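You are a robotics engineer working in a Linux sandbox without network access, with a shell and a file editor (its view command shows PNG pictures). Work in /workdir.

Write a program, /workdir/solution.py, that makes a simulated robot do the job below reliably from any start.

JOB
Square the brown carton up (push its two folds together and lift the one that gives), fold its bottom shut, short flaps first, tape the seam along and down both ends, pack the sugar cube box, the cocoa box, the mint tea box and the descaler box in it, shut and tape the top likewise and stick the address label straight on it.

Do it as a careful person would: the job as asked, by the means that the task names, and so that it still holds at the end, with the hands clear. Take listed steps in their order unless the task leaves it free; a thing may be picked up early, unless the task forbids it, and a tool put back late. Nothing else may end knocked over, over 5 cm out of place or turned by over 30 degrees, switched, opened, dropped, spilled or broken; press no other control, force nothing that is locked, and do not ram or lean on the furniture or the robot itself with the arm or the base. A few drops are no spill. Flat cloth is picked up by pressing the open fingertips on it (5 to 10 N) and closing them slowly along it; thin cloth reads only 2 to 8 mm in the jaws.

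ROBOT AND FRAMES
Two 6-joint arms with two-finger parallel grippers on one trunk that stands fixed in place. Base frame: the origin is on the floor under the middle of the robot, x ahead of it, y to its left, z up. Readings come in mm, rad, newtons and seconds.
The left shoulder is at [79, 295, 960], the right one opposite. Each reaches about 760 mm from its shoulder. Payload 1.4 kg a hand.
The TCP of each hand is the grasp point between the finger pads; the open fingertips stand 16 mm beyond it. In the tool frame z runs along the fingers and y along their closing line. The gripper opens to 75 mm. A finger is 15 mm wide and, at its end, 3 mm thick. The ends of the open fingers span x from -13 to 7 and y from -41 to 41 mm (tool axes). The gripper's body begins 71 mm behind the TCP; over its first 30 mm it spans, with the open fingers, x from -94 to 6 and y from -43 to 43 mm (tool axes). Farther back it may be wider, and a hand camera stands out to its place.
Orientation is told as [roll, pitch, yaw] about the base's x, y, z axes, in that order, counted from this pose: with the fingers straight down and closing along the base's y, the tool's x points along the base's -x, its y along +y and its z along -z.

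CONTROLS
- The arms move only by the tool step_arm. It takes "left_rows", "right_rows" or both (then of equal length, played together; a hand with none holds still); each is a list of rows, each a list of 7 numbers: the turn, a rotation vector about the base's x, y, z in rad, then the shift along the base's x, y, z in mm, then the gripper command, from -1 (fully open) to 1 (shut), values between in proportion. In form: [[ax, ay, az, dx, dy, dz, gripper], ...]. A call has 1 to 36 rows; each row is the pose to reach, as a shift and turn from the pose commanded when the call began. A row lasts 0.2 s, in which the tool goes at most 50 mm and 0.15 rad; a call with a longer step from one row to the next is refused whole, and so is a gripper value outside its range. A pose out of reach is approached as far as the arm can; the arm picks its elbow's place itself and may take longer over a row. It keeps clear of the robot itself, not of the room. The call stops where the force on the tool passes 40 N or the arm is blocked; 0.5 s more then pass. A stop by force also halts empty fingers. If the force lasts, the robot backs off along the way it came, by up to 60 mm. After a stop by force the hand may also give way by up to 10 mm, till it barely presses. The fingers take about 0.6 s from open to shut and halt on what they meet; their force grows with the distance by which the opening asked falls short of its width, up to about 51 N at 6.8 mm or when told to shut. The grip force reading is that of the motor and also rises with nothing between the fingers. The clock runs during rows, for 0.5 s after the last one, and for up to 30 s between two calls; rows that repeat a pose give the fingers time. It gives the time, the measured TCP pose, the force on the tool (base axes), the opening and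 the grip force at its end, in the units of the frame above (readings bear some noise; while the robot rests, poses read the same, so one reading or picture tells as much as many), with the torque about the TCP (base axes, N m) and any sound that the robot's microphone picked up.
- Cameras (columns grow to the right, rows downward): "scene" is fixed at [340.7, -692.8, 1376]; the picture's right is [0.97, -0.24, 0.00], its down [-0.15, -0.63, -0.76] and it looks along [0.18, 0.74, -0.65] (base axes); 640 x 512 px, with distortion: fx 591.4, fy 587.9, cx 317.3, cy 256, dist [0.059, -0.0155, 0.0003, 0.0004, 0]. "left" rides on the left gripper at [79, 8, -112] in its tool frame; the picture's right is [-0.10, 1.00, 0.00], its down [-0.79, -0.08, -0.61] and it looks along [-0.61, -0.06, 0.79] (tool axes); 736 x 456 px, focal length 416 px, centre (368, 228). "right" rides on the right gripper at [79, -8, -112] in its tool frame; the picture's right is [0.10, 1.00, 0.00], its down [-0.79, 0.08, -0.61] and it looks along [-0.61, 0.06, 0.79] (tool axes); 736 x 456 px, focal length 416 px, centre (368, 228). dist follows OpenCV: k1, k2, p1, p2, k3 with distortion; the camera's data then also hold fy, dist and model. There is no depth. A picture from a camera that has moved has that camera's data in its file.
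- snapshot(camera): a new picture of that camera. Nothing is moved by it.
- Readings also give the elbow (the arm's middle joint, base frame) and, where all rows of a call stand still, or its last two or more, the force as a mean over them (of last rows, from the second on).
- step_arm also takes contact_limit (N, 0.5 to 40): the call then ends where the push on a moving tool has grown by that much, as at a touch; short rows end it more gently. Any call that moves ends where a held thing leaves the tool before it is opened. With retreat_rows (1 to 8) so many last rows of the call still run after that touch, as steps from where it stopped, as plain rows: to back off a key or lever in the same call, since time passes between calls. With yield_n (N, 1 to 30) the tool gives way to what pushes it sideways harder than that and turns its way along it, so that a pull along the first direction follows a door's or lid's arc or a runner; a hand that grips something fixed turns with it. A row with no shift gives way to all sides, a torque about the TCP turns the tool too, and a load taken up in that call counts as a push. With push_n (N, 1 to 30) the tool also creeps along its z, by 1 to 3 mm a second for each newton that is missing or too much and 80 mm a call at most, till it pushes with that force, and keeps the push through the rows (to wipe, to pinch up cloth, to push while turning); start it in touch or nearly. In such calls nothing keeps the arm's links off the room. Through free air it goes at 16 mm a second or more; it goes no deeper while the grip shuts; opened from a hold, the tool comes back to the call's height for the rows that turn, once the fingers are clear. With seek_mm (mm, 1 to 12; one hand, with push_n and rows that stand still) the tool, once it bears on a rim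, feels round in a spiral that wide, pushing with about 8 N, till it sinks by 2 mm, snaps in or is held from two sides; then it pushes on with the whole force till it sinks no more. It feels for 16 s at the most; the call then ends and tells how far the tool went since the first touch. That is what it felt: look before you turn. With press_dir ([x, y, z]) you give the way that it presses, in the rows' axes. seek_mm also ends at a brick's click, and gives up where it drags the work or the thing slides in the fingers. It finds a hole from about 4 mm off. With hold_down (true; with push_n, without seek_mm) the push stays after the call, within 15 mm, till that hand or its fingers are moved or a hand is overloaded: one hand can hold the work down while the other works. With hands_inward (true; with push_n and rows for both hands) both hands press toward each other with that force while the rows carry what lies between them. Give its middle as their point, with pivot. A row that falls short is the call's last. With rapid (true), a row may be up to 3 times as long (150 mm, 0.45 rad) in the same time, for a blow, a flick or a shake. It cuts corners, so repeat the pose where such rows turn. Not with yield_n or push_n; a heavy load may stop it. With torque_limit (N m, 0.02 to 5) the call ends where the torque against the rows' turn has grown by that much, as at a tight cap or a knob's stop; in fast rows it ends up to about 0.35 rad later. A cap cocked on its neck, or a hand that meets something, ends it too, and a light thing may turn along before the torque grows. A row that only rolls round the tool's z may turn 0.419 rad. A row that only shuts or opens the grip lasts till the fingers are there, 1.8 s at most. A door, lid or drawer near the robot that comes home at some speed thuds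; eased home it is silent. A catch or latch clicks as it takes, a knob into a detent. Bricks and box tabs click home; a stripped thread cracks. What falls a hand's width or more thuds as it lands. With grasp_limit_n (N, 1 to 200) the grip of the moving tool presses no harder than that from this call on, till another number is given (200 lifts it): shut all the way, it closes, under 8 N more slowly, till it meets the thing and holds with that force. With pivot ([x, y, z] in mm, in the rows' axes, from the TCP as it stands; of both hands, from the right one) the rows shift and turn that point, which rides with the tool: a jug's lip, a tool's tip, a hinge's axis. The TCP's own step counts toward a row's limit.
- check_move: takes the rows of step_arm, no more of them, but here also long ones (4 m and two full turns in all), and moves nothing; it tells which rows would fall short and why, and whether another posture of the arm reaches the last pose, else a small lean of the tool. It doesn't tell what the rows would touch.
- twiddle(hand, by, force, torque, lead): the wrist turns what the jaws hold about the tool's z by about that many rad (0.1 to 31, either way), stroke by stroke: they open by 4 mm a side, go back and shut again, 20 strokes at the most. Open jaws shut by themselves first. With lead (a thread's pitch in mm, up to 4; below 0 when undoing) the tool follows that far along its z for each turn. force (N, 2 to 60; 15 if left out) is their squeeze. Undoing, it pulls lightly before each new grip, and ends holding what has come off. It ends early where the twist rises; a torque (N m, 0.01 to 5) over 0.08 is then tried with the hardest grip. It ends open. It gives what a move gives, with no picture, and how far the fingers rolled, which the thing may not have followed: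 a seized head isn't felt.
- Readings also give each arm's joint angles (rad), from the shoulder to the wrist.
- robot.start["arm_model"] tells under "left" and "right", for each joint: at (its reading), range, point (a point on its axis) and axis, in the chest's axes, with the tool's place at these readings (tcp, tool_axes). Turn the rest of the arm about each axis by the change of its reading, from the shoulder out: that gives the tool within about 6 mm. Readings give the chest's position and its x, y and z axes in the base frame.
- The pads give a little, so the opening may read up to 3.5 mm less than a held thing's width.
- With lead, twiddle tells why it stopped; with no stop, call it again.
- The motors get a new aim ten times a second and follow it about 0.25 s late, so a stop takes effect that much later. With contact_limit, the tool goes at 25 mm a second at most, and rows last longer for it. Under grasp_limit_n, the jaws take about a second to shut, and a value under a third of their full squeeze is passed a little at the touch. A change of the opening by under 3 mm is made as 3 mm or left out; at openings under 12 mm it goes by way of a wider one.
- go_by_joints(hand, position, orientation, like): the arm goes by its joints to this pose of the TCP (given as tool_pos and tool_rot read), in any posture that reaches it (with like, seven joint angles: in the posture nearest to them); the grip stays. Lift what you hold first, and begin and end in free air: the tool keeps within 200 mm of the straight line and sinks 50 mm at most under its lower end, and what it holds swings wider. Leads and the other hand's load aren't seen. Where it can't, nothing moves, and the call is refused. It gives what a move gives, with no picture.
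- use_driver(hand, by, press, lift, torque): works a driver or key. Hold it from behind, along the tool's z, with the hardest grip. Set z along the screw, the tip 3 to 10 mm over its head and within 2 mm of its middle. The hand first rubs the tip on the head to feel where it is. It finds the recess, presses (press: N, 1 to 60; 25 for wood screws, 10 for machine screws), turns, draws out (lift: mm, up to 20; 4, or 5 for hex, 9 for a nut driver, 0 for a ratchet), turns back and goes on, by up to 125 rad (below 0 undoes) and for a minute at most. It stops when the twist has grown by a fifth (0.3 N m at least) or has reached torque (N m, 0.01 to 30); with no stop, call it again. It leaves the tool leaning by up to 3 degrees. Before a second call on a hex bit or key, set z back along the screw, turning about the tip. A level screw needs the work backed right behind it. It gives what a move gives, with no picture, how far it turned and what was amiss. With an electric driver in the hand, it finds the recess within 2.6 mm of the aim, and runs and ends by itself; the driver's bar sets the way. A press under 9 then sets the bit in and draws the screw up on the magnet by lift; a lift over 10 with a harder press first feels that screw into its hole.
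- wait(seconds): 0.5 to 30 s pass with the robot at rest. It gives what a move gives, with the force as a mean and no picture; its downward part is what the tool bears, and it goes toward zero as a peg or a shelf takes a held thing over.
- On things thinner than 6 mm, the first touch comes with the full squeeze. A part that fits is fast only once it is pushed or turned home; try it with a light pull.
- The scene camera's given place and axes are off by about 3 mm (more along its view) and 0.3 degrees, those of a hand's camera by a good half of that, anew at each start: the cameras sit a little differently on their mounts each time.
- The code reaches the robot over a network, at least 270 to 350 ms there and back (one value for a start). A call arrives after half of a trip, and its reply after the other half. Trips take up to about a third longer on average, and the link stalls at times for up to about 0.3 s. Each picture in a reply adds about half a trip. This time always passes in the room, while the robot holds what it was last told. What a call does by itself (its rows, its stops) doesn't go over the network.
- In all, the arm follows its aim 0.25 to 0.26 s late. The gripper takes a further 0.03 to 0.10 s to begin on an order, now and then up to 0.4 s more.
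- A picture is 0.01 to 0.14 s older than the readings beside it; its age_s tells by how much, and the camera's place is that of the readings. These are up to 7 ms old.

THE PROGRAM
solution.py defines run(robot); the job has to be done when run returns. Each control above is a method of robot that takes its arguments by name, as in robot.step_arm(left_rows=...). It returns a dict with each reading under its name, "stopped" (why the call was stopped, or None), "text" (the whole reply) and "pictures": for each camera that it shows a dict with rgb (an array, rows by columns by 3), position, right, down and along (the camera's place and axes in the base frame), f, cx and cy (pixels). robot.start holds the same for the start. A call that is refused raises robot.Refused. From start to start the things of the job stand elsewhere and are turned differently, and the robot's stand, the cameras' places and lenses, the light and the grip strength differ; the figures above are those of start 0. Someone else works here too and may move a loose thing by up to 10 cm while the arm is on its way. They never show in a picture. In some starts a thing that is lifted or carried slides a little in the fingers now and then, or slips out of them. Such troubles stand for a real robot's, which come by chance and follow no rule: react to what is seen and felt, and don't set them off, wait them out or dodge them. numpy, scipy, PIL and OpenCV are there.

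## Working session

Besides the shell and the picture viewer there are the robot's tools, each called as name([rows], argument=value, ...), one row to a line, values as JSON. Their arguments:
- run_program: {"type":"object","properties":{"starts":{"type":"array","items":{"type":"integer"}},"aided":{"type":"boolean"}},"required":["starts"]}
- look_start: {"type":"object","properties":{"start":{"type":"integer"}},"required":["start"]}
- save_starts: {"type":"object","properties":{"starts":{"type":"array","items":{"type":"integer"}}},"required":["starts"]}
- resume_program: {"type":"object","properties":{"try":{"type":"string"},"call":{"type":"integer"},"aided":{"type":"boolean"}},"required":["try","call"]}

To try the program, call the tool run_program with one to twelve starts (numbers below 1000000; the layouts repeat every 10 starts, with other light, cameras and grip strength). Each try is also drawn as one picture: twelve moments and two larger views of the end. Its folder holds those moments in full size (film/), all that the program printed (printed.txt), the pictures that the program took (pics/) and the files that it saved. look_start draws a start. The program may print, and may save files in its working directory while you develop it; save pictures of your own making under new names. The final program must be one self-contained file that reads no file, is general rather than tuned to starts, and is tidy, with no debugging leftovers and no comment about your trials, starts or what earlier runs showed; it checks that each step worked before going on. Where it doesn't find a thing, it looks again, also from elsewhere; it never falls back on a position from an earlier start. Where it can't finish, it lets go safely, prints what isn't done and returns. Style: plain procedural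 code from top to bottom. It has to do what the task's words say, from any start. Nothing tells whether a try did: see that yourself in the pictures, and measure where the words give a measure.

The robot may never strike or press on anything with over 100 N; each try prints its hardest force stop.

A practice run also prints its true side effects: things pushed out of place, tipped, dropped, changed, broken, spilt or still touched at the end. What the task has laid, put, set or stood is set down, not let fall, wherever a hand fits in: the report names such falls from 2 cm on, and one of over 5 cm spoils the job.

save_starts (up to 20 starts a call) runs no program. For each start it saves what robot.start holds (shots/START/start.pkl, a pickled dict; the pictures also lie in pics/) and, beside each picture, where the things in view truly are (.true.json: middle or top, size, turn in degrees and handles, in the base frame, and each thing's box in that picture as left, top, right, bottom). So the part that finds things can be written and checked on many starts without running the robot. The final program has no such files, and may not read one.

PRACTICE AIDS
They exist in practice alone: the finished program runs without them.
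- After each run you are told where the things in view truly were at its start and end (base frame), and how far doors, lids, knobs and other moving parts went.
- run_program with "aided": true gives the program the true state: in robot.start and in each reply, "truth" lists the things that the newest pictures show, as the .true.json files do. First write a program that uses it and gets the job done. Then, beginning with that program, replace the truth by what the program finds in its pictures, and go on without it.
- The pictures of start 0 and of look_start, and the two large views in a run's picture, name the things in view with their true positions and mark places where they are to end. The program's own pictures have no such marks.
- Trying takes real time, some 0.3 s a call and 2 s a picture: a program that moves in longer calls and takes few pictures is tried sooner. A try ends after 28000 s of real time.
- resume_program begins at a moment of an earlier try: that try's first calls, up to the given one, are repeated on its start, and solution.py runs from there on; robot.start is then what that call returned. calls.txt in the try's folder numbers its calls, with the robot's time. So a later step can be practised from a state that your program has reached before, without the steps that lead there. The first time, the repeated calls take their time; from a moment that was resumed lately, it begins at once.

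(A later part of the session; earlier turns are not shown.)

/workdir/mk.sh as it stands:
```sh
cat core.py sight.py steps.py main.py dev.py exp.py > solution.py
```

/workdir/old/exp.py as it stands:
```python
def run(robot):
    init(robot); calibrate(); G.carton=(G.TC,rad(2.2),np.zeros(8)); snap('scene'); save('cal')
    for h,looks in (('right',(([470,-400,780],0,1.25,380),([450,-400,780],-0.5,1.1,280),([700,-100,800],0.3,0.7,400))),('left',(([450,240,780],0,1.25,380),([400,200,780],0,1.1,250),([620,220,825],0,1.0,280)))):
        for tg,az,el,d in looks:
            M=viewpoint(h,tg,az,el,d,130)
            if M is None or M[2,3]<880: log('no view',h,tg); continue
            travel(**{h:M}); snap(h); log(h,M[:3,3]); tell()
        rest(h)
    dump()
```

View /workdir/tmp/m.png

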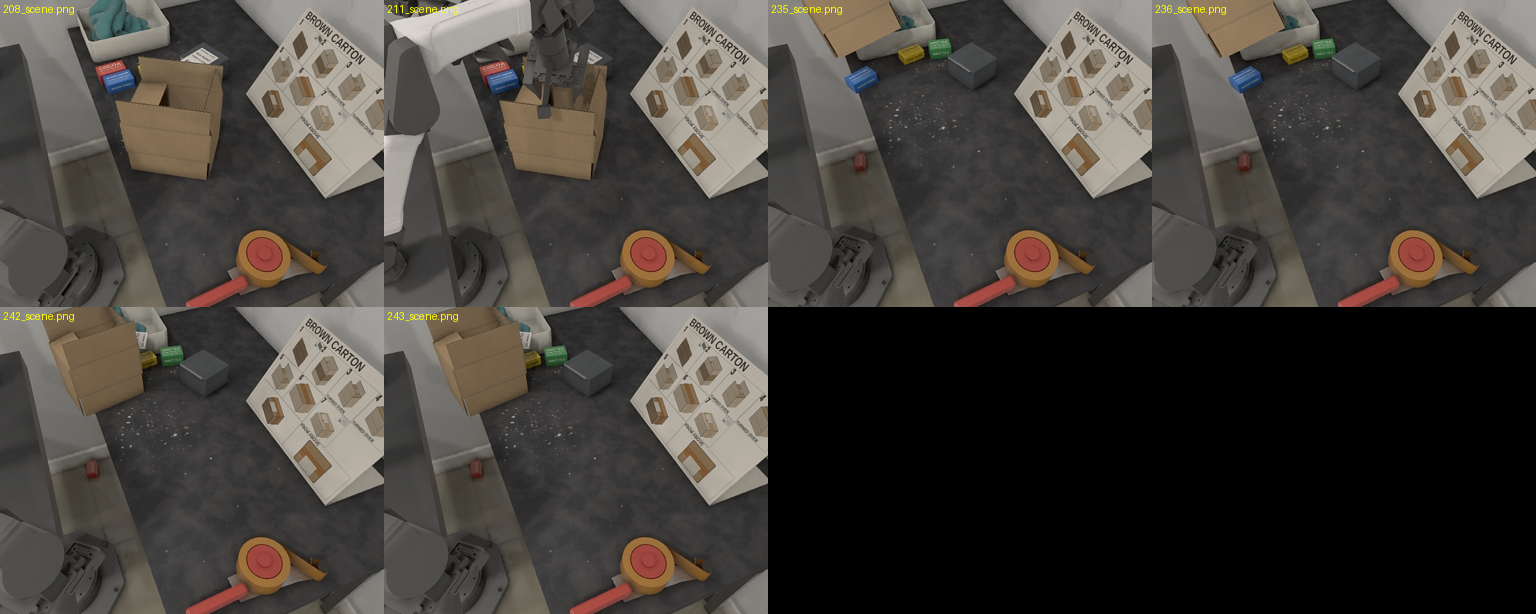

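```bash
cd /workdir && cat exp_std.py && sed -e "s/^CASES=.*/CASES={'160_start1005\/st_4':5}; LAST=99; RETRY=1/" exp_std.py > exp.py; sh mk.sh; grep SAVED runs/160_start1005/dbg.txt | head; grep SAVED runs/160_start1004/dbg.txt | head
```

```text
import glob
CASES={'110_start4*/st_1':2}; LAST=99; RETRY=1
def run(robot):
    DEV.keep=1; first=0; last=LAST
    try:
        if robot.start['clock']>5:
            found={p[14:-4]:v for k,v in CASES.items() for p in glob.glob('/workdir/runs/'+k+'.pkl')}
            def unlike(k):
                r=pickle.load(open('/workdir/runs/'+k+'.pkl','rb'))[1]['last']
                return abs(r['clock']-robot.start['clock'])/3+sum(norm(np.subtract(r[h+'_tool_pos'],robot.start[h+'_tool_pos'])) for h in SIDE)
            case=min(found,key=unlike); load(robot,case); log('CASE',case,unlike(case)); first=int(case.split('_')[-1])+1; last=found[case]; hook(case)
        else: begin(Spy(robot))
        for i,(name,step,*args) in list(enumerate(JOB))[first:last+1]:
            DEV.stage=i; log('==',i,name,'%.0fs'%time.process_time(),time.strftime('%H:%M:%S'))
            if not RETRY: step(*args)
            elif not attempt(name,step,args): attempt('free the hands',free_hands,()); break
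            save(str(i))
        log('== END',time.strftime('%H:%M:%S'))
    except Exception: log(traceback.format_exc(limit=-4))
    dump()
def hook(case): pass
SAVED 0 call 59
SAVED 1 call 61
SAVED 2 call 99
SAVED 3 call 115
SAVED 4 call 132
SAVED 5 call 147
SAVED 0 call 59
SAVED 1 call 61
SAVED 2 call 85
SAVED 3 call 107
SAVED 4 call 165
SAVED 5 call 180
```

```bash
cd /workdir && awk '/^#### Folding/,/^#### Taping/' steps.py
```

```text
#### Folding the flaps
def short_flap_pose(h,M,R,angle,force=0.,off=0.,radius=60,face=1):
    """A shut hand on the outer (face 1) or inner (-1) face of an upper short flap that stands at this angle."""
    s=SIDE[h]; along=np.array([0,-s*np.sin(angle),np.cos(angle)]); normal=M[:3,:3]@[0,s*np.cos(angle),np.sin(angle)]*face
    return press(h,touch(ap(M,[0,s*106.6,47]+along*radius)+normal*(1.6+off),normal,M[:3,:3]@R),-normal*force)
def splay_pose(h,M,lean,out,force=0.,off=0.,radius=64):
    R=facing(-PI/2,lean) if h=='left' else Rx(np.interp(out,[0,1,2],[-0.12,0,0.3]))@facing(0,lean)
    return short_flap_pose(h,M,R,-out,force,off,radius,-1)
# How far each short flap is bent outward; it springs back to six tenths of that.
SPLAY={'left':rad(120),'right':rad(88)}
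def splay_fitness(h,M,lean,points): return fitness(h,0,(splay_pose(h,M,lean,*at) for at in((0,0,16,100),(0.5,3),(1.2,4),(SPLAY[h],4.5))),points)
def splay_leans(M,points):
    """How far each hand leans to splay its flap, and how well that will do. The wrists come close to each other."""
    options=np.arange(0.25,0.9,0.1); rated={h:[min(1,*splay_fitness(h,M,lean,points)) for lean in options] for h in SIDE}
    def ratings(pair):
        yield from(rated[h][k] for h,k in zip(SIDE,pair))
        arms=[angles(h,splay_pose(h,M,options[k],0,0,16,100)) for h,k in zip(SIDE,pair)]
        if all(q is not None for q in arms): yield (balls_gap(*map(links,SIDE,arms))-14-6*G.tries)/14
    pair=best(sorted(product(range(len(options)),repeat=2),key=sum),ratings)
    return dict(zip(SIDE,options[list(pair)])),min(ratings(pair))
def splay():
    """Bend the short top flaps outward, out of the way of the hand that packs."""
    flaps=upper_flaps(G.carton)[2:]; rest=-0.6*np.array(list(SPLAY.values()))
    if all(G.carton.flaps[flaps]<rest+0.3): return
    station(*pack_places(G.carton)); M=middle(); lean,_=splay_leans(M,surroundings())
    start=dict(zip(SIDE,np.clip(-G.carton.flaps[flaps],0,1))); expect(folded(flaps,rest))
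    def both(*stages): return {h:[splay_pose(h,M,lean[h],max(start[h],part*SPLAY[h]),*how) for part,*how in stages] for h in SIDE}
    travel({'left':0,'right':0},**{h:way[0] for h,way in both((0,0,16,100)).items()}); confirm_carton(); settle('left','right')
    move(10,**both((0,0,14),(0,0,4))); outs={h:np.clip(rad(range(0,121,10)),start[h],SPLAY[h]) for h in SIDE}
    move(10,hold=1,**{h:[splay_pose(h,M,lean[h],out,np.interp(out,[0,0.5,2.1],[0,3.2,4.8])) for out in outs[h]] for h in SIDE}); wait(5)
    move(10,**both((0.83,2.8),(0.71,1.2),(0.58,),(0.5,0,25))); move(15,**{h:toward(h,G.aim[h],EZ*50) for h in SIDE})
    review(*G.outcomes); require(all(G.carton.flaps[flaps]<rest+0.35),'a short flap still stands up')
def fold_postures(h,M,keys):
    """Heading and tilt of a hand at each of these angles of its short flap, clear of the long flaps."""
    points=surroundings(); long=cloud(panels(G.carton)[4+upper_flaps(G.carton)[:2]],8); chosen=[]
    options=[np.array(posture) for posture in product(np.arange(0,2.35,0.1),np.arange(0.15,1.1,0.1))]
    for angle in keys[::-1]:
        usual=[1.3,np.interp(angle,[-1.5,0,1.2,2.3,2.65],[0.9,1.05,0.8,0.75,0.3])]; later=chosen[0] if chosen else(angle,np.array(usual))
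        def ratings(posture):
            for t in(0,0.5):
                between=posture*(1-t)+later[1]*t if chosen else posture; a=angle*(1-t)+later[0]*t; R=facing(-SIDE[h]*between[0],between[1])
                P=short_flap_pose(h,M,R,a,0,0,102 if a==keys[0] else 60); yield from fitness(h,0,[P],points)
                yield reachable(h,short_flap_pose(h,M,R,a,(max(4.5,2*a+0.3)-keys[0])*(a>=0))); yield hand_gaps(P,0,long).min()/9
        chosen.insert(0,(angle,best(sorted(options,key=lambda posture: norm(posture-usual)+norm(posture-later[1])/2),ratings)))
    log('  postures',h,[p for _,p in chosen])
    return np.array([posture for _,posture in chosen]).T
def fold_short(farthest):
    """Press both short flaps in past level and hold them there, so that they stay down."""
    M=middle(); flaps=upper_flaps(G.carton)[2:]; splayed=dict(zip(SIDE,np.maximum(-G.carton.flaps[flaps],0))); rest=farthest*0.62
    keys={h:[-splayed[h]-0.33,0,0.7,1.4,farthest] for h in SIDE}; postures={h:fold_postures(h,M,keys[h]) for h in SIDE}; expect(folded(flaps,rest))
    def at(h,angle,*how):
        heading,tilt=(np.interp(angle,keys[h],values) for values in postures[h])
        return short_flap_pose(h,M,facing(-SIDE[h]*heading,tilt),angle,*how)
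    def crease(h):
        """Bend one flap while the other hand backs the wall across from it. Bent together, one gives first and the empty carton slides."""
        def both(*stages): return {h:[at(h,*own) for own,_ in stages],OTHER[h]:[at(OTHER[h],0,*backing,-12) for _,backing in stages]}
        move(12,**both(((-0.2,0,0,75),(0,20)),((0,0,0,62),(0,0))))
        move(8,hold=1,**both(*[((rad(a),min(5,a/6),0,62),(np.interp(a,[0,25,90],[0,3,0]),0)) for a in range(10,91,10)]))
        move(12,**both(((rad(65),1),(0,8)),((rad(35),0,15),(0,20)))); move(15,**above)
    above={h:at(h,keys[h][0],0,0,102) for h in SIDE}; travel({'left':0,'right':0},**above); confirm_carton(); settle('left','right')
    if on_flaps(): crease('right'); crease('left')
    move(10,**{h:[at(h,keys[h][0]*(1-t),2*t*splayed[h],0,max(80-66*t,58-3*G.tries)) for t in np.linspace(0,1,7)] for h in SIDE})
    move(10,**{h:[at(h,rad(a),min(4,a/10+3*splayed[h])) for a in range(0,61,10)] for h in SIDE})
    move(10,hold=2,**{h:[at(h,a,0.5+a*2+splayed[h],0,np.interp(a,[1.2,2,2.3,2.6],[60,55,55,60])) for a in np.linspace(rad(70),farthest,9)] for h in SIDE})
    log('  short',[ap(inv(M)@here(h),TIP) for h in SIDE])
    require(all(ap(inv(M)@here(h),TIP)[2]<75+60*np.cos(farthest) for h in SIDE),'a short flap has not gone down'); wait(30)
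    move(10,**{h:[at(h,*stage) for stage in((farthest-0.26,3.5,0,55),(farthest-0.52,2,0,55),(rest,0,0,55),(rest,0,15,50))] for h in SIDE})
    move(12,**{h:toward(h,G.aim[h],EZ*70+M[:3,1]*SIDE[h]*20) for h in SIDE})
    review(*G.outcomes); require(G.carton.flaps[flaps].min()>rad(55),'a short flap has not stayed down')
def roll_pose(M,side,angle,back=0.,force=0.):
    """The left hand on the end of the far (side 1) or near (-1) long flap."""
    P=M@pose([side*(76.6-52*np.sin(angle)),94,50.5+52*np.cos(angle)],Ry(-side*angle)@facing(-PI/2,rad(72)))
    return press('left',P@pose([0,0,-back]),-EZ*force)
def keep_pose(M,z,force=0.): return press('right',tip(ap(M,[-24,0,z]),M[:3,:3]@facing(0,0.4),NAIL),-EZ*force)
def fold_long(side):
    """Roll a long flap down over the short ones; it springs back to about halfway."""
    flaps=upper_flaps(G.carton); flap=flaps[(side+1)//2]
    if G.carton.flaps[flap]>rad(30): return
    place_for_taping(); M=middle(); start=G.carton.flaps[flap]
    expect(folded(flap,rad(43))); springy=side>0 and G.carton.flaps[flaps[2:]].min()<rad(88)
    travel({'left':40},left=roll_pose(M,side,start,50))
    if springy: travel({'right':75},right=keep_pose(M,90))
    confirm_carton()
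    if springy: move(10,right=keep_pose(M,70)); settle('right'); move(6,hold=1,right=[keep_pose(M,48),keep_pose(M,36,2)])
    move(12,left=roll_pose(M,side,start,36)); settle('left'); move(10,left=roll_pose(M,side,start)); settle('left'); pinch_card('left')
    move(8,0.07,2,left=[roll_pose(M,side,a,0,3) for a in np.linspace(start+0.05,rad(78),9)]); wait(3)
    move(8,0.06,1,left=[roll_pose(M,side,rad(a),0,force) for a,force in((66,1.5),(56,0.7),(47,0))])
    grip('left',16); move(10,left=[roll_pose(M,side,rad(47),42),shift(roll_pose(M,side,rad(47),60),EZ*15)])
    if springy: move(12,right=[keep_pose(M,55),shift(keep_pose(M,140),-M[:3,0]*25)])
    review(*G.outcomes); require(G.carton.flaps[flap]>rad(25),'a long flap has not stayed down')

#### Taping
```

resume_program(try="160_start1005", call=132, aided=true)

```text
start 1005: the program ran to its end; ended at 554 s after 59 calls; force stops 0; side effects: none; picture: runs/165_start1005/film.png
truly, at the start (base frame, mm): brown carton middle [508.0, -119.0, 752.0], turned -74.0 degrees; sugar cube box middle [424.0, 153.0, 768.0], turned 20.0 degrees; brown carton inside top [465.0, -131.0, 828.0], turned -74.0 degrees; cocoa box middle [412.0, 259.0, 770.0], turned -13.0 degrees; mint tea box middle [537.0, 156.0, 770.0], turned -15.0 degrees; descaler box middle [534.0, 264.0, 765.0], turned -2.0 degrees; address label middle [668.0, 182.0, 825.0], turned -69.0 degrees; brown carton left bottom flap middle [418.0, -113.0, 758.0], turned to 0.0 degrees (shut 90.0, open 0.0); brown carton front bottom flap middle [423.0, -143.0, 752.0], turned to 0.0 degrees (shut 90.0, open 0.0); brown carton left wall middle [500.0, -90.0, 758.0], turned to 2.0 degrees (shut 90.0, open 0.0); brown carton back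 bottom flap middle [464.0, -287.0, 761.0], turned to 0.0 degrees (shut 90.0, open 0.0); brown carton right bottom flap middle [477.0, -315.0, 754.0], turned to -0.0 degrees (shut 90.0, open 0.0); brown carton back wall middle [550.0, -263.0, 761.0], turned to 178.0 degrees (shut 90.0, open 0.0); brown carton left top flap middle [582.0, -66.0, 758.0], turned to 0.0 degrees (shut 90.0, open 0.0); brown carton front top flap middle [594.0, -94.0, 752.0], turned to 0.0 degrees (shut 90.0, open 0.0); teal t-shirt middle [488.0, 492.0, 799.0], its own corners (two of the hem, then the upper outer ends) [[495.0, 400.0, 758.0], [470.0, 503.0, 757.0], [611.0, 412.0, 767.0], [428.0, 425.0, 756.0]], the middle of its top edge [519.0, 601.0, 759.0], 12% lying open
truly, at the end (base frame, mm): brown carton middle [376.0, -36.0, 876.0], turned 8.0 degrees; mint tea box middle [537.0, 156.0, 770.0], turned -15.0 degrees; address label middle [668.0, 182.0, 825.0], turned -69.0 degrees; teal t-shirt middle [488.0, 492.0, 799.0], its own corners (two of the hem, then the upper outer ends) [[495.0, 400.0, 758.0], [470.0, 503.0, 757.0], [611.0, 412.0, 767.0], [428.0, 425.0, 756.0]], the middle of its top edge [519.0, 601.0, 759.0], 12% lying open; kit crate middle [510.0, 501.0, 792.0], turned 0.0 degrees; red tape gun middle [507.0, -464.0, 779.0], turned 2.0 degrees
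truly, parts that move: brown carton left bottom flap turns from 90 (shut) to 0 (open) degrees: 0 at the start, 0 to 10 on the way, 1.4 at the end; brown carton front bottom flap turns from 90 (shut) to 0 (open) degrees: 0 at the start, -1.6 to 1.1 on the way, 0.7 at the end; brown carton left wall turns from 90 (shut) to 0 (open) degrees: 2 at the start, 2 to 86.6 on the way, 70.9 at the end; brown carton back bottom flap turns from 90 (shut) to 0 (open) degrees: 0 at the start, -3.1 to 5.2 on the way, 1.4 at the end; brown carton right bottom flap turns from 90 (shut) to 0 (open) degrees: -0 at the start, -69.2 to 7.4 on the way, -31.7 at the end; brown carton back wall turns from 90 (shut) to 0 (open) degrees: 178 at the start, 93.4 to 178 on the way, 127.2 at the end; brown carton left top flap turns from 90 (shut) to 0 (open) degrees: 0 at the start, 0 to 1.3 on the way, 1.2 at the end; brown carton front top flap turns from 90 (shut) to 0 (open) degrees: 0 at the start, -14 to 1.5 on the way, -0.1 at the end
Could not fold the short bottom flaps: a short flap has not gone down.
Could not fold the short bottom flaps: a short flap has not stayed down.
Could not fold the short bottom flaps: a pose is out of reach of the left arm.
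Could not fold the short bottom flaps: a pose is out of reach of the left arm.
Could not fold the short bottom flaps: a pose is out of reach of the left arm.
```

```bash
cd /workdir && grep -v fold_lean runs/165_start1005/dbg.txt | cut -c1-260 | head -70; ls runs/165_start1005/ runs/165_start1005/pics | head -60
```

```text
CASE 160_start1005/st_4 0.8404401145198923
== 5 fold the short bottom flaps 0s 17:37:22
  best of rated 1.00 @None fold_postures.<locals>.ratings
  best of rated 1.00 @None fold_postures.<locals>.ratings
  best of rated 1.00 @None fold_postures.<locals>.ratings
  best of rated 1.00 @None fold_postures.<locals>.ratings
  best of rated 1.00 @None fold_postures.<locals>.ratings
  postures left [array([1.3, 1.1]), array([1.3, 1.1]), array([1.3, 0.9]), array([1.3, 0.8]), array([1.3, 0.2])]
  best of rated 1.00 @None fold_postures.<locals>.ratings
  best of rated 1.00 @None fold_postures.<locals>.ratings
  best of rated 1.00 @None fold_postures.<locals>.ratings
  best of rated 1.00 @None fold_postures.<locals>.ratings
  best of rated 1.00 @None fold_postures.<locals>.ratings
  postures right [array([1.3, 1.1]), array([1.3, 1.1]), array([1.3, 0.9]), array([1.3, 0.8]), array([1.3, 0.2])]
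#133 t=354 L [ 431.7  144.5 1023.8] e=[-0.6  1.5  1.1] F=[-2.3  0.9 -0.7] w=0.0; 
#134 t=360 R [ 447.9 -186.4 1024.2] e=[2.3 1.3 3.3] F=[-5.1 -1.  -2.1] w=0.0; 
  carton ['scene'] [ 1.6 -0.4] [-0.3 -0.   0.   0.  -1.3 -1.7] seen 0.18 agree 0.94 doubt 0.8 cover 6606
  SEE carton [445. -21. 877.] 92 sk 87 [-1 -4  2  1  0  0  0  0] err [ 4.9 -2.8  0.6] -0.5 true sk 87 [0 0 0 0 2 0 0 1] tilt 0
#136 t=362 L [ 433.3  143.6 1024.6] e=[1.1 0.6 2. ] F=[0.  0.7 1.4] w=0.0; R [ 446.5 -186.6 1023.6] e=[0.9 1.1 2.6] F=[-1.5 -0.7  0.7] w=0.0; 
#137 t=363 L [ 430.   140.2 1021.3] e=[-2.3 -2.8 -1.4] F=[-0.2  1.5  0. ] w=0.0; R [ 443.6 -186.6 1019.3] e=[-2.1  1.1 -1.7] F=[-5.   1.2 -2.5] w=0.0; 
#138 t=364 L [ 430.5  142.6 1021. ] e=[-1.8 -0.4 -1.7] F=[-3.1 -1.2 -2.3] w=0.0; R [ 444.2 -187.  1020.2] e=[-1.4  0.6 -0.9] F=[ 0.1 -0.7  0. ] w=0.0; 
#139 t=367 L [434.3 109.  918. ] e=[0.8 1.  0.7] F=[-1.5  2.   1.3] w=0.0; R [ 445.6 -151.   991. ] e=[ 1.6 -1.9 -0.5] F=[ 7.6 -1.9  1.8] w=0.0; 
#140 t=373 L [432.8 110.7 913.9] e=[-0.8  2.8 -3.7] F=[-1.4  0.1  0.8] w=0.0; R [436.3 -90.4 929.6] e=[ 6.1 -2.9  8.5] F=[-4.2 -3.5  0.8] w=0.0; 
#141 t=375 L [431.9 128.8 916.8] e=[-0.9  0.9 -0.6] F=[ 2.3 -1.4 -1.1] w=0.0; R [ 445.  -123.2  987.5] e=[ 1.9 -2.2 -4. ] F=[ 1.8  1.6 -2. ] w=0.0; 
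#142 t=378 L [ 432.2  142.8 1020.4] e=[-0.  -0.2 -2.4] F=[-0.9 -1.7 -2.8] w=0.0; R [ 445.  -189.7 1019.9] e=[-0.5 -2.1 -1.3] F=[-6.8  3.  -3.7] w=0.0; 
#143 t=381 L [434.4 108.5 992. ] e=[0.7 0.4 0.7] F=[-0.4  1.2  1.6] w=0.0; R [ 445.4 -153.1  918.6] e=[ 1.5 -4.   1.3] F=[ 1.6 -1.9  0.2] w=0.0; 
#144 t=386 L [426.5  49.7 922.2] e=[1.9 1.7 3.4] F=[-3.1  2.1  0.1] w=0.0; R [ 445.2 -151.1  918. ] e=[ 1.3 -1.9  0.7] F=[ 5.8  1.3 -0.9] w=0.0; 
#145 t=389 L [433.3  81.8 990.5] e=[-1.8  2.  -1.1] F=[ 0.2 -2.1 -1.8] w=0.0; R [ 444.4 -169.9  917.2] e=[-0.3 -0.8 -0.2] F=[-2.4  1.2 -0.1] w=0.0; 
#146 t=391 L [ 432.1  142.8 1022.4] e=[-0.1 -0.2 -0.3] F=[ 5.9 -1.1  1.3] w=0.0; R [ 446.8 -190.5 1017.6] e=[ 1.3 -2.9 -3.6] F=[-0.8  2.7 -2.7] w=0.0; 
#147 t=394 L [433.4 107.7 986.6] e=[-0.2 -0.2 -0.8] F=[-4.  -0.1 -2. ] w=0.0; R [ 445.2 -151.1  987.2] e=[ 1.4 -2.2 -0.3] F=[ 3.1 -1.5  1.1] w=0.0; 
#148 t=398 L [427.3  49.1 953.4] e=[-0.2  0.4  0.2] F=[-3.7  1.7 -0.6] w=0.0; R [433.  -91.9 954.8] e=[-0.3 -2.8  0.1] F=[-8.  -3.  -2.1] w=0.0; 
#149 t=402 L [446.3  83.  928.5] e=[20.  -6.6 49. ] F=[-1.9  6.  14.3] w=0.0; R [ 453.7 -108.2  936.1] e=[18.6 21.3 55.8] F=[-9.8 -4.3 15.1] w=0.0; 
  short [array([10.4, 97.2, 36.6]), array([ 10.4, -81.5,  44.6])]
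TROUBLE a short flap has not gone down [('fold_short', 1080)]
#150 t=405 L [447.2  87.9 939. ] e=[-0.7  6.3  9.7] F=[-8.7  5.3 -0.8] w=0.0; R [ 451.5 -113.4  950.9] e=[-4.1 -7.2 13.8] F=[-11.5  -9.3   0.1] w=0.0; 
#151 t=406 L [446.   89.8 947.4] e=[-1.7  6.3  0.3] F=[-5.2  4.  -1.6] w=0.0; 
#152 t=407 L [446.1  89.9 947.4] e=[-1.7  6.5  0.3] F=[-4.9  3.8 -1.7] w=0.0; 
#153 t=408 L [446.1  89.9 947.4] e=[-1.7  6.5  0.3] F=[-4.4  3.5 -1.4] w=0.0; 
#154 t=409 L [446.4  89.7 947.9] e=[-1.3  6.3  0.8] F=[-4.7  3.4 -2. ] w=0.0; 
#155 t=411 R [ 455.5 -111.4  963.8] e=[ 0.4 -1.9 -0.1] F=[-7.1 -3.4 -4.5] w=0.0; 
#156 t=412 R [ 455.8 -112.2  963.8] e=[ 0.8 -2.7 -0.1] F=[-6.1 -3.2 -3. ] w=0.0; 
#157 t=413 R [ 455.5 -111.4  963.8] e=[ 0.4 -1.9 -0.1] F=[-6.  -2.7 -2.6] w=0.0; 
#158 t=414 R [ 455.5 -111.4  963.8] e=[ 0.4 -1.9 -0.1] F=[-5.8 -3.2 -2.9] w=0.0; 
  route left 1 3 lack 0 
#159 t=420 L [241.  522.6 999. ] e=[-0.9  2.2 -0.6] F=[ 0.5 -0.2  1.9] w=0.0; 
  route right 1 35 lack 0 
#160 t=428 R [ 171.8 -440.8 1001. ] e=[-0.1 -1.7  2.5] F=[ 3.  -2.2  2.8] w=0.0; 
  carton ['scene'] [89.9 10.2] [ 43.9 -16.4   1.2  -2.   -1.3   5.2] seen 1.00 agree 0.92 doubt 0.4 cover 73793
  carton ['scene'] [89.9 10.3] [ 43.8 -16.4   1.3  -1.9 -92.6 -91.4] seen 1.00 agree 0.92 doubt 0.4 cover 73861
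  SEE carton [545. -28. 877.] 136 sk 71 [0 3 0 2 0 0 0 0]
  locate descaler box ['scene'] [-253.5 -253.5    1.8] seen 1.00 agree 0.00 fill 0.00 doubt 58.3
  locate sugar cube box ['scene'] [-12.9 -25.    1.5] seen 0.53 agree 0.70 fill 0.87 doubt 2.0
  SEE sugar cube box [414. 125. 768.] 105 err [-19.4 -22.9   0. ] 85.1
  locate mint tea box ['scene'] [-253.5 -253.5    1.9] seen 1.00 agree 0.00 fill 0.00 doubt 58.3
  locate label ['scene'] [-171.1  166.4    0.3] seen 1.00 agree 0.15 fill 0.76 doubt 2.4
  locate cocoa box ['scene'] [ 0.4 -0.2 -0. ] seen 0.56 agree 1.00 fill 0.86 doubt 1.4
  SEE cocoa box [415. 254. 770.] -13 err [ 3.9 -4.5  0. ] 0.4
  best of rated 1.00 @None fold_postures.<locals>.ratings
  best of rated 1.00 @None fold_postures.<locals>.ratings
  best of rated 1.00 @None fold_postures.<locals>.ratings
  best of rated 1.00 @None fold_postures.<locals>.ratings
  best of rated 1.00 @None fold_postures.<locals>.ratings
  postures left [array([1.3, 1.1]), array([1.3, 1.1]), array([1.3, 0.9]), array([1.3, 0.8]), array([1.3, 0.2])]
  best of rated 0.36 @4 fold_postures.<locals>.ratings
  best of rated 0.56 @8 fold_postures.<locals>.ratings
  best of rated 1.00 @1 fold_postures.<locals>.ratings
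  best of rated 1.00 @1 fold_postures.<locals>.ratings
  best of rated 1.00 @1 fold_postures.<locals>.ratings
  postures right [array([0.2, 1.1]), array([0.4, 1.1]), array([0.4, 0.9]), array([0. , 0.6]), array([0. , 0.6])]
#163 t=437 L [ 424.9   80.6 1023.9] e=[ 0.7 -2.1  1.2] F=[ 3.2 -0.7  0.7] w=0.0; 
runs/165_start1005/:
calls.txt
dbg.txt
film
film.png
log.pkl
pics
printed.txt
solution.py

runs/165_start1005/pics:
168_scene.json
168_scene.png
171_scene.json
171_scene.png
200_scene.json
200_scene.png
201_scene.json
201_scene.png
204_scene.json
204_scene.png
226_scene.json
226_scene.png
227_scene.json
227_scene.png
228_scene.json
228_scene.png
229_scene.json
229_scene.png
230_scene.json
230_scene.png
231_scene.json
231_scene.png
232_scene.json
232_scene.png
```

View /workdir/runs/165_start1005/film.png

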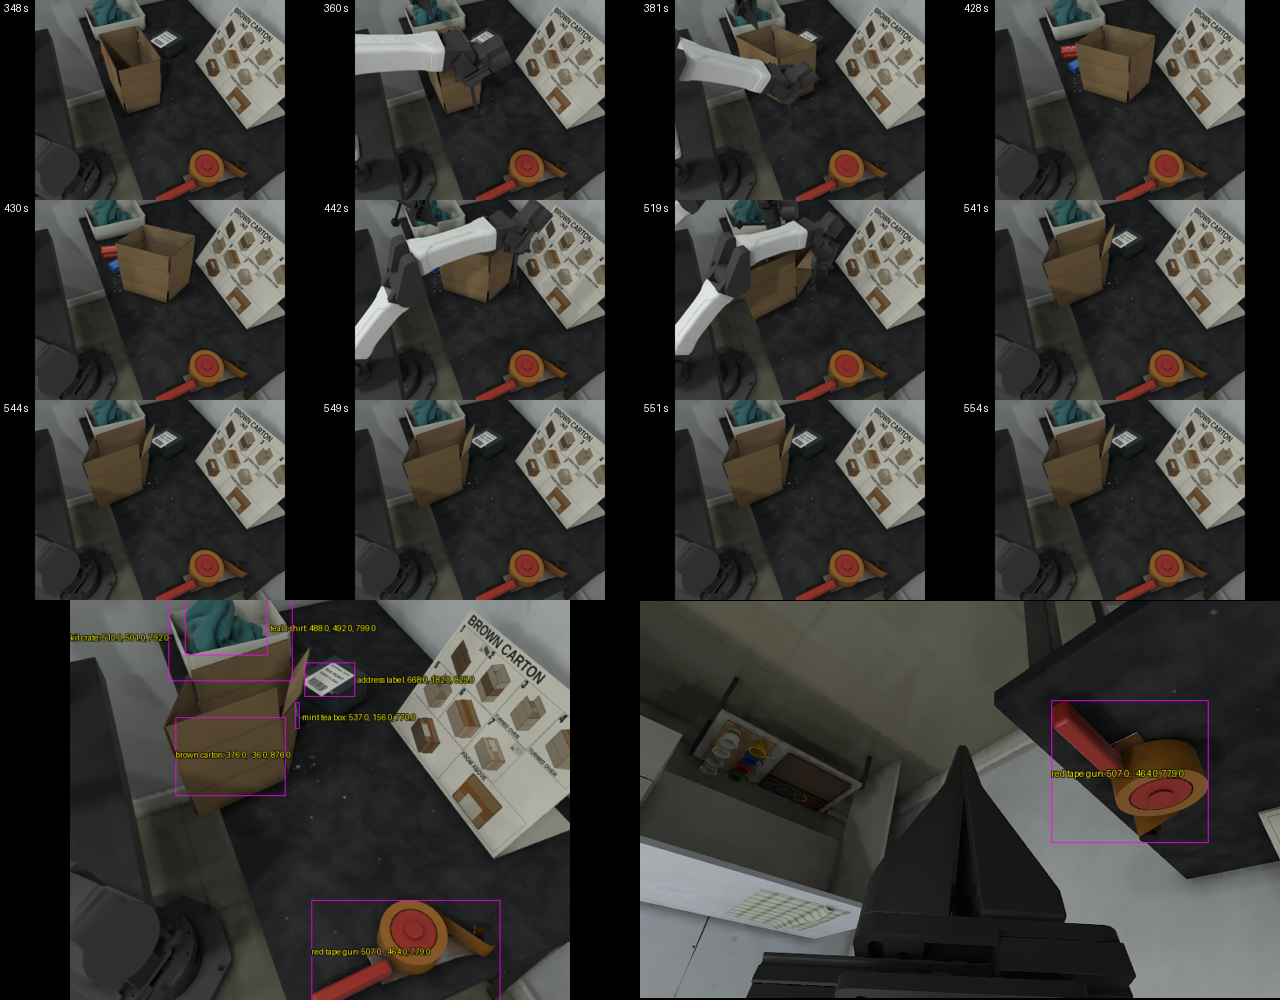

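```bash
cd /workdir && grep -v -e fold_lean -e "best of" runs/160_start1005/dbg.txt | awk '/== 5/,/== 7/' | cut -c1-260 | head -50; echo; grep -v -e fold_lean -e "best of" runs/155_start100/dbg.txt | awk '/== 5/,/== 6/' | cut -c1-260 | head -30; ls runs | tail -30
```

```text
== 5 fold the short bottom flaps 32s 17:20:54
  postures left [array([1.3, 1.1]), array([1.3, 1.1]), array([1.3, 0.9]), array([1.3, 0.8]), array([1.3, 0.2])]
  postures right [array([1.3, 1.1]), array([1.3, 1.1]), array([1.3, 0.9]), array([1.3, 0.8]), array([1.3, 0.2])]
#133 t=355 L [ 431.5  144.1 1024.6] e=[-0.7  1.1  2. ] F=[-0.1  1.3  1.1] w=0.0; 
#134 t=360 R [ 447.5 -186.9 1023.7] e=[2.  0.7 2.7] F=[-1.6 -0.7 -0.1] w=0.0; 
  carton ['scene'] [ 1.6 -0.6] [-0.3 -0.   0.   0.  -1.4  0. ] seen 0.18 agree 0.91 doubt 0.9 cover 6100
  SEE carton [445. -21. 877.] 92 sk 87 [-1 -2  2  1  0  0  0  0] err [ 4.9 -3.   0.7] -0.5 true sk 87 [0 0 0 0 2 0 0 1] tilt 0
#136 t=362 L [ 431.7  142.8 1020.3] e=[-0.6 -0.2 -2.4] F=[-3.5  0.2 -1. ] w=0.0; R [ 445.4 -186.8 1021.1] e=[-0.3  0.9  0.1] F=[-0.3 -0.2  0.2] w=0.0; 
#137 t=364 L [ 433.5  142.6 1023.4] e=[ 1.2 -0.4  0.8] F=[-3.5  0.2 -1.5] w=0.0; 
#138 t=365 L [ 433.4  142.5 1023.9] e=[ 1.2 -0.5  1.2] F=[1.4 1.7 0.9] w=0.0; 
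#139 t=368 L [431.9 108.  988.5] e=[-1.8 -0.   1.1] F=[-4.1  1.1 -0.8] w=0.0; R [ 445.1 -149.8  988.8] e=[ 1.1 -0.8  1.5] F=[ 3.5 -1.1 -0.5] w=0.0; 
#140 t=371 L [438.7  58.2 975.4] e=[12.2  9.5 22.5] F=[-6.5  7.7  4.4] w=0.0; R [ 440.1 -113.7  953. ] e=[  7.5 -25.4  -2.5] F=[-2.2 -6.9  1. ] w=0.0; 
#141 t=376 L [460.3  45.6 951.8] e=[ 35.3 -45.8  73.6] F=[-3.3 -0.9 17.6] w=0.0; R [ 453.8 -113.5  929.6] e=[18.5 15.5 49.2] F=[-6.9 -4.  13.8] w=0.0; 
#142 t=407 
  short [array([26.2, 56.7, 56.5]), array([  9.5, -86.3,  37.4])]
#143 t=411 L [445.   56.3 958.7] e=[ 8.7 10.7  4. ] F=[ 0.5  1.8 -0.8] w=0.0; R [ 438.4 -103.9  941. ] e=[ -4.2 -17.5 -14.2] F=[-0.8 -1.8 -3.5] w=0.0; 
#144 t=413 L [ 435.4   65.5 1024.5] e=[-0.8 -0.5  0.1] F=[-1.1  0.1 -2.2] w=0.0; R [ 442.7 -106.8 1022.1] e=[-0.6  0.3 -2.3] F=[-4.8  0.4 -3.4] w=0.0; 
#145 t=418 L [ 242.5  518.9 1000.8] e=[ 0.8 -1.5  1.2] F=[2.5 2.6 1. ] w=0.0; 
#146 t=424 R [ 173.2 -439.8 1001.7] e=[ 1.5 -0.7  3.3] F=[ 0.9 -1.   2.1] w=0.0; 
  carton ['scene'] [21.2 34.1] [  8.5  -7.3  -0.4  -2.  -38.1 -22.6] seen 1.00 agree 0.66 doubt 0.6 cover 55780
  SEE carton [465.   4. 877.] 101 sk 80 [-2 72  0 56  0  0  0  0]
SAVED 5 call 147
== END 17:21:29

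== 5 fold the short bottom flaps 36s 16:05:37
  postures left [array([1.3, 1.1]), array([1.3, 1.1]), array([1.3, 0.9]), array([1.3, 0.8]), array([1.3, 0.2])]
  postures right [array([1.3, 1.1]), array([1.3, 1.1]), array([1.3, 0.9]), array([1.3, 0.8]), array([1.3, 0.2])]
#121 t=326 L [ 429.9  141.8 1021.6] e=[ 3.9  0.6 -1.1] F=[1.9 0.6 1.7] w=0.0; 
#122 t=332 R [ 427.6 -189.4 1025.7] e=[-0.6  0.1  4.6] F=[-1.1 -1.1  0.7] w=0.0; 
  carton ['scene'] [0.4 0.2] [ 0.1 -0.  -3.4  0.   0.   0. ] seen 0.33 agree 0.94 doubt 0.6 cover 21023
  SEE carton [432. -22. 877.] 90 sk 90 [-4 -2  1  3  0  0  0  0] err [ 6.1 -4.8  0.7] 0.1 true sk 90 [0 0 0 0 0 0 0 0] tilt 0
#124 t=334 L [ 426.9  142.  1016.2] e=[ 0.9  0.7 -6.5] F=[ 2.5 -0.6 -2.3] w=0.0; R [ 429.1 -188.  1021. ] e=[ 0.8  1.5 -0.1] F=[-2.5  0.1 -0.4] w=0.0; 
#125 t=336 L [ 424.3  140.1 1019.7] e=[-1.8 -1.2 -3. ] F=[-0.6  0.2 -3.1] w=0.0; R [ 429.  -188.9 1020.6] e=[ 0.8  0.5 -0.5] F=[-0.1 -0.2  0. ] w=0.0; 
#126 t=337 L [ 426.3  142.2 1023.9] e=[0.3 0.9 1.2] F=[-0.1 -1.6 -2.3] w=0.0; 
#127 t=340 L [424.7 105.1 991.5] e=[-1.5 -1.1  4.1] F=[-6.2  1.7 -1.6] w=0.0; R [ 428.6 -151.6  989.8] e=[ 0.8 -0.7  2.4] F=[ 3.8 -1.1  1.4] w=0.0; 
#128 t=343 L [425.9  51.3 971.4] e=[ 8.3  4.7 17.6] F=[-4.2  4.7  1.1] w=0.0; R [430.2 -98.6 968.5] e=[11.4 -6.9 13.8] F=[-5.4 -5.6  2.3] w=0.0; 
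#129 t=348 L [426.1  64.2 894.2] e=[  6.8 -23.1  14.6] F=[-6.   1.2  0.3] w=0.0; R [ 428.7 -113.2  890.4] e=[ 8.1 17.3  9.4] F=[-4.2 -0.3  0.5] w=0.0; 
#130 t=379 
  short [array([-2.6, 81.4,  1.7]), array([ -1.6, -84.5,  -2.6])]
#131 t=382 L [427.   44.3 956.7] e=[-0.5  0.1  2.3] F=[-2.  -0.6 -3.5] w=0.0; R [428.8 -88.5 953.2] e=[ 0.4  0.5 -1.3] F=[-1.   0.  -2.1] w=0.0; 
#132 t=385 L [ 427.5   64.1 1029.3] e=[ 0.2 -0.1  4.9] F=[-5.7  1.5 -4.3] w=0.0; R [ 431.  -107.4 1023.8] e=[ 2.4  1.7 -0.7] F=[-1.1  1.7 -1.4] w=0.0; 
#133 t=390 L [ 244.   528.8 1011.5] e=[-2.6 -2.3  4. ] F=[2.5 2.2 2.3] w=0.0; 
#134 t=396 R [ 110.  -582.9 1007.6] e=[1.3 1.2 2. ] F=[ 1.4 -2.6  1.9] w=0.0; 
  carton ['scene'] [-1.4 -1.6] [ 0.1 -0.3 -0.6  0.2  1.5  4.7] seen 1.00 agree 0.78 doubt 0.6 cover 53019
  SEE carton [430. -24. 877.] 91 sk 90 [-2 99  2 96  0  0  0  0]
SAVED 5 call 135
== 6 fold the far long flap 38s 16:06:24
155_start103
155_start104
155_start105
155_start106
155_start107
155_start108
155_start109
155_start90
155_start91
156_start106
157_start90
158_start90
159_start1000
159_start1001
159_start1002
159_start1003
159_start1004
159_start1005
159_start1006
159_start1007
159_start1008
159_start1009
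160_start1004
160_start1005
160_start1008
161_start1005
162_start1005
163_start1005
164_start1008
165_start1005
```

```bash
cd /workdir && cat main.py
```

```text
#### The job
def begin(robot):
    G.robot=robot; G.last=robot.start; G.errors={'left':np.zeros(18),'right':np.zeros(18),'scene':np.zeros(6)}
    G.sent,G.q,G.aim,G.lag,G.trim,G.park,G.things,G.held,G.load,G.weight=({} for _ in range(10))
    G.opening={h:75. for h in SIDE}; G.adrift=set(); G.heard=''
    G.gains={name:np.full(3,1/80) for name in('scene',*SIDE)}; G.carton=G.sought=None; G.outcomes=[]; G.rips=[0,0,0]; G.rise=8.8
    G.sizes={name:np.array(size,float) for name,(_,size) in BOXES.items()}
    for h in SIDE: forget_aim(h); release(h)
    p=snap('scene'); G.drawings=np.zeros_like(p['open']); choose_parking(p)
CLOSING=[('fold the far long flap',fold_long,1),('fold the near long flap',fold_long,-1),('turn the tape gun',turn_gun),('tape the seam',tape)]
JOB=[('calibrate',calibrate),('find the things',survey),('open the carton',open_folds),('square the carton',overbend),('turn the bottom up',tumble,False),('fold the short bottom flaps',fold_short,rad(152)),*CLOSING,
    ('lay the carton down',tumble,True),('stand the carton up',stand_up),('splay the short top flaps',splay),
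    *[(f'pack the {name}',pack,name) for name in BOXES],('fold the short top flaps',fold_short,rad(132)),*CLOSING,('put the tape gun back',return_gun),('peel the label off',peel_label),('stick the label on',stick_label)]
def give_way(*ways):
    """Shift the hands by the first of these ways that the arms can go."""
    for way in ways:
        try: move(10,**{h:toward(h,G.aim[h],d) for h,d in way.items()}); return
        except Trouble:
            for h in way: anchor(h)
def at_carton(h):
    """Whether a hand's fingertips are in the carton or among its upper flaps."""
    return G.carton and G.carton.skew>OPENED and not lying(G.carton) and all(abs(ap(inv(middle())@here(h),TIP))<[85,115,135])
def free_hands():
    """Stop pressing, let go of a flap, back off, and put back what the hands still hold."""
    for h in SIDE:
        if h in G.adrift: anchor(h)
        G.trim[h]=np.zeros(6); held=G.held[h]
        if held and held.name!='label' and width(h)<12: G.things[held.name]=held.source; G.sought=held.name; release(h)
    busy=[h for h in SIDE if abs(G.q[h]-G.park[h]).max()>0.01]
    if busy: give_way({h:miss(h) for h in busy})
    for h in busy:
        if not G.held[h] and G.opening[h]==0 and width(h)>1: grip(h,min(75,width(h)+14),grasp_limit_n=200)
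        for _ in range(4):
            give_way({h:EZ*45 if G.held[h] else G.aim[h][:3,2]*-45},{h:EZ*45},{h:EX*30+EZ*30},{h:EZ*30-EX*30})
            if not at_carton(h): break
    for h in SIDE:
        if G.held[h] and G.held[h].name!='label': lay(h,G.held[h].source)
    park(*sorted(SIDE,reverse=G.tries%2==0))
def recover():
    """After a step has gone wrong, look at everything anew and bring the carton back if it has been moved."""
    free_hands(); before=G.carton
    if not G.things: return
    see_carton(before,*G.outcomes); scene=snap('scene')
    for name in set(G.things)&{'label',*BOXES}:
        M=locate(name,[scene],G.things[name],*USUAL[name][1:])
        if M is not None: G.things[name]=M; compare(name)
    if G.sought in G.things: find(G.sought,scene); G.sought=None
    square=abs(G.carton.skew-PI/2)<0.2 and lying(G.carton)==lying(before) and abs(before.skew-PI/2)<0.2
    if square and not G.held['left'] and not alike(middle(),middle(before),30,0.2): slide(middle(before))
def attempt(name,step,arguments):
    """Try a step a few times, whatever it is that goes wrong. Tells whether it worked."""
    for G.tries in range(5):
        try:
            if G.tries: recover()
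            step(*arguments); expect(); return True
        except Exception as trouble: print(f'Could not {name}: {trouble}.'); log('TROUBLE',trouble,[(fr.name,fr.lineno) for fr in traceback.extract_tb(trouble.__traceback__)][1:-1])
    return False
def run(robot):
    begin(robot)
    for done,(name,step,*arguments) in enumerate(JOB):
        if attempt(name,step,arguments): continue
        attempt('free the hands',free_hands,()); print('Not done:',', '.join(name for name,*_ in JOB[done:])); return
    print('The carton is packed, taped and labelled.')
```

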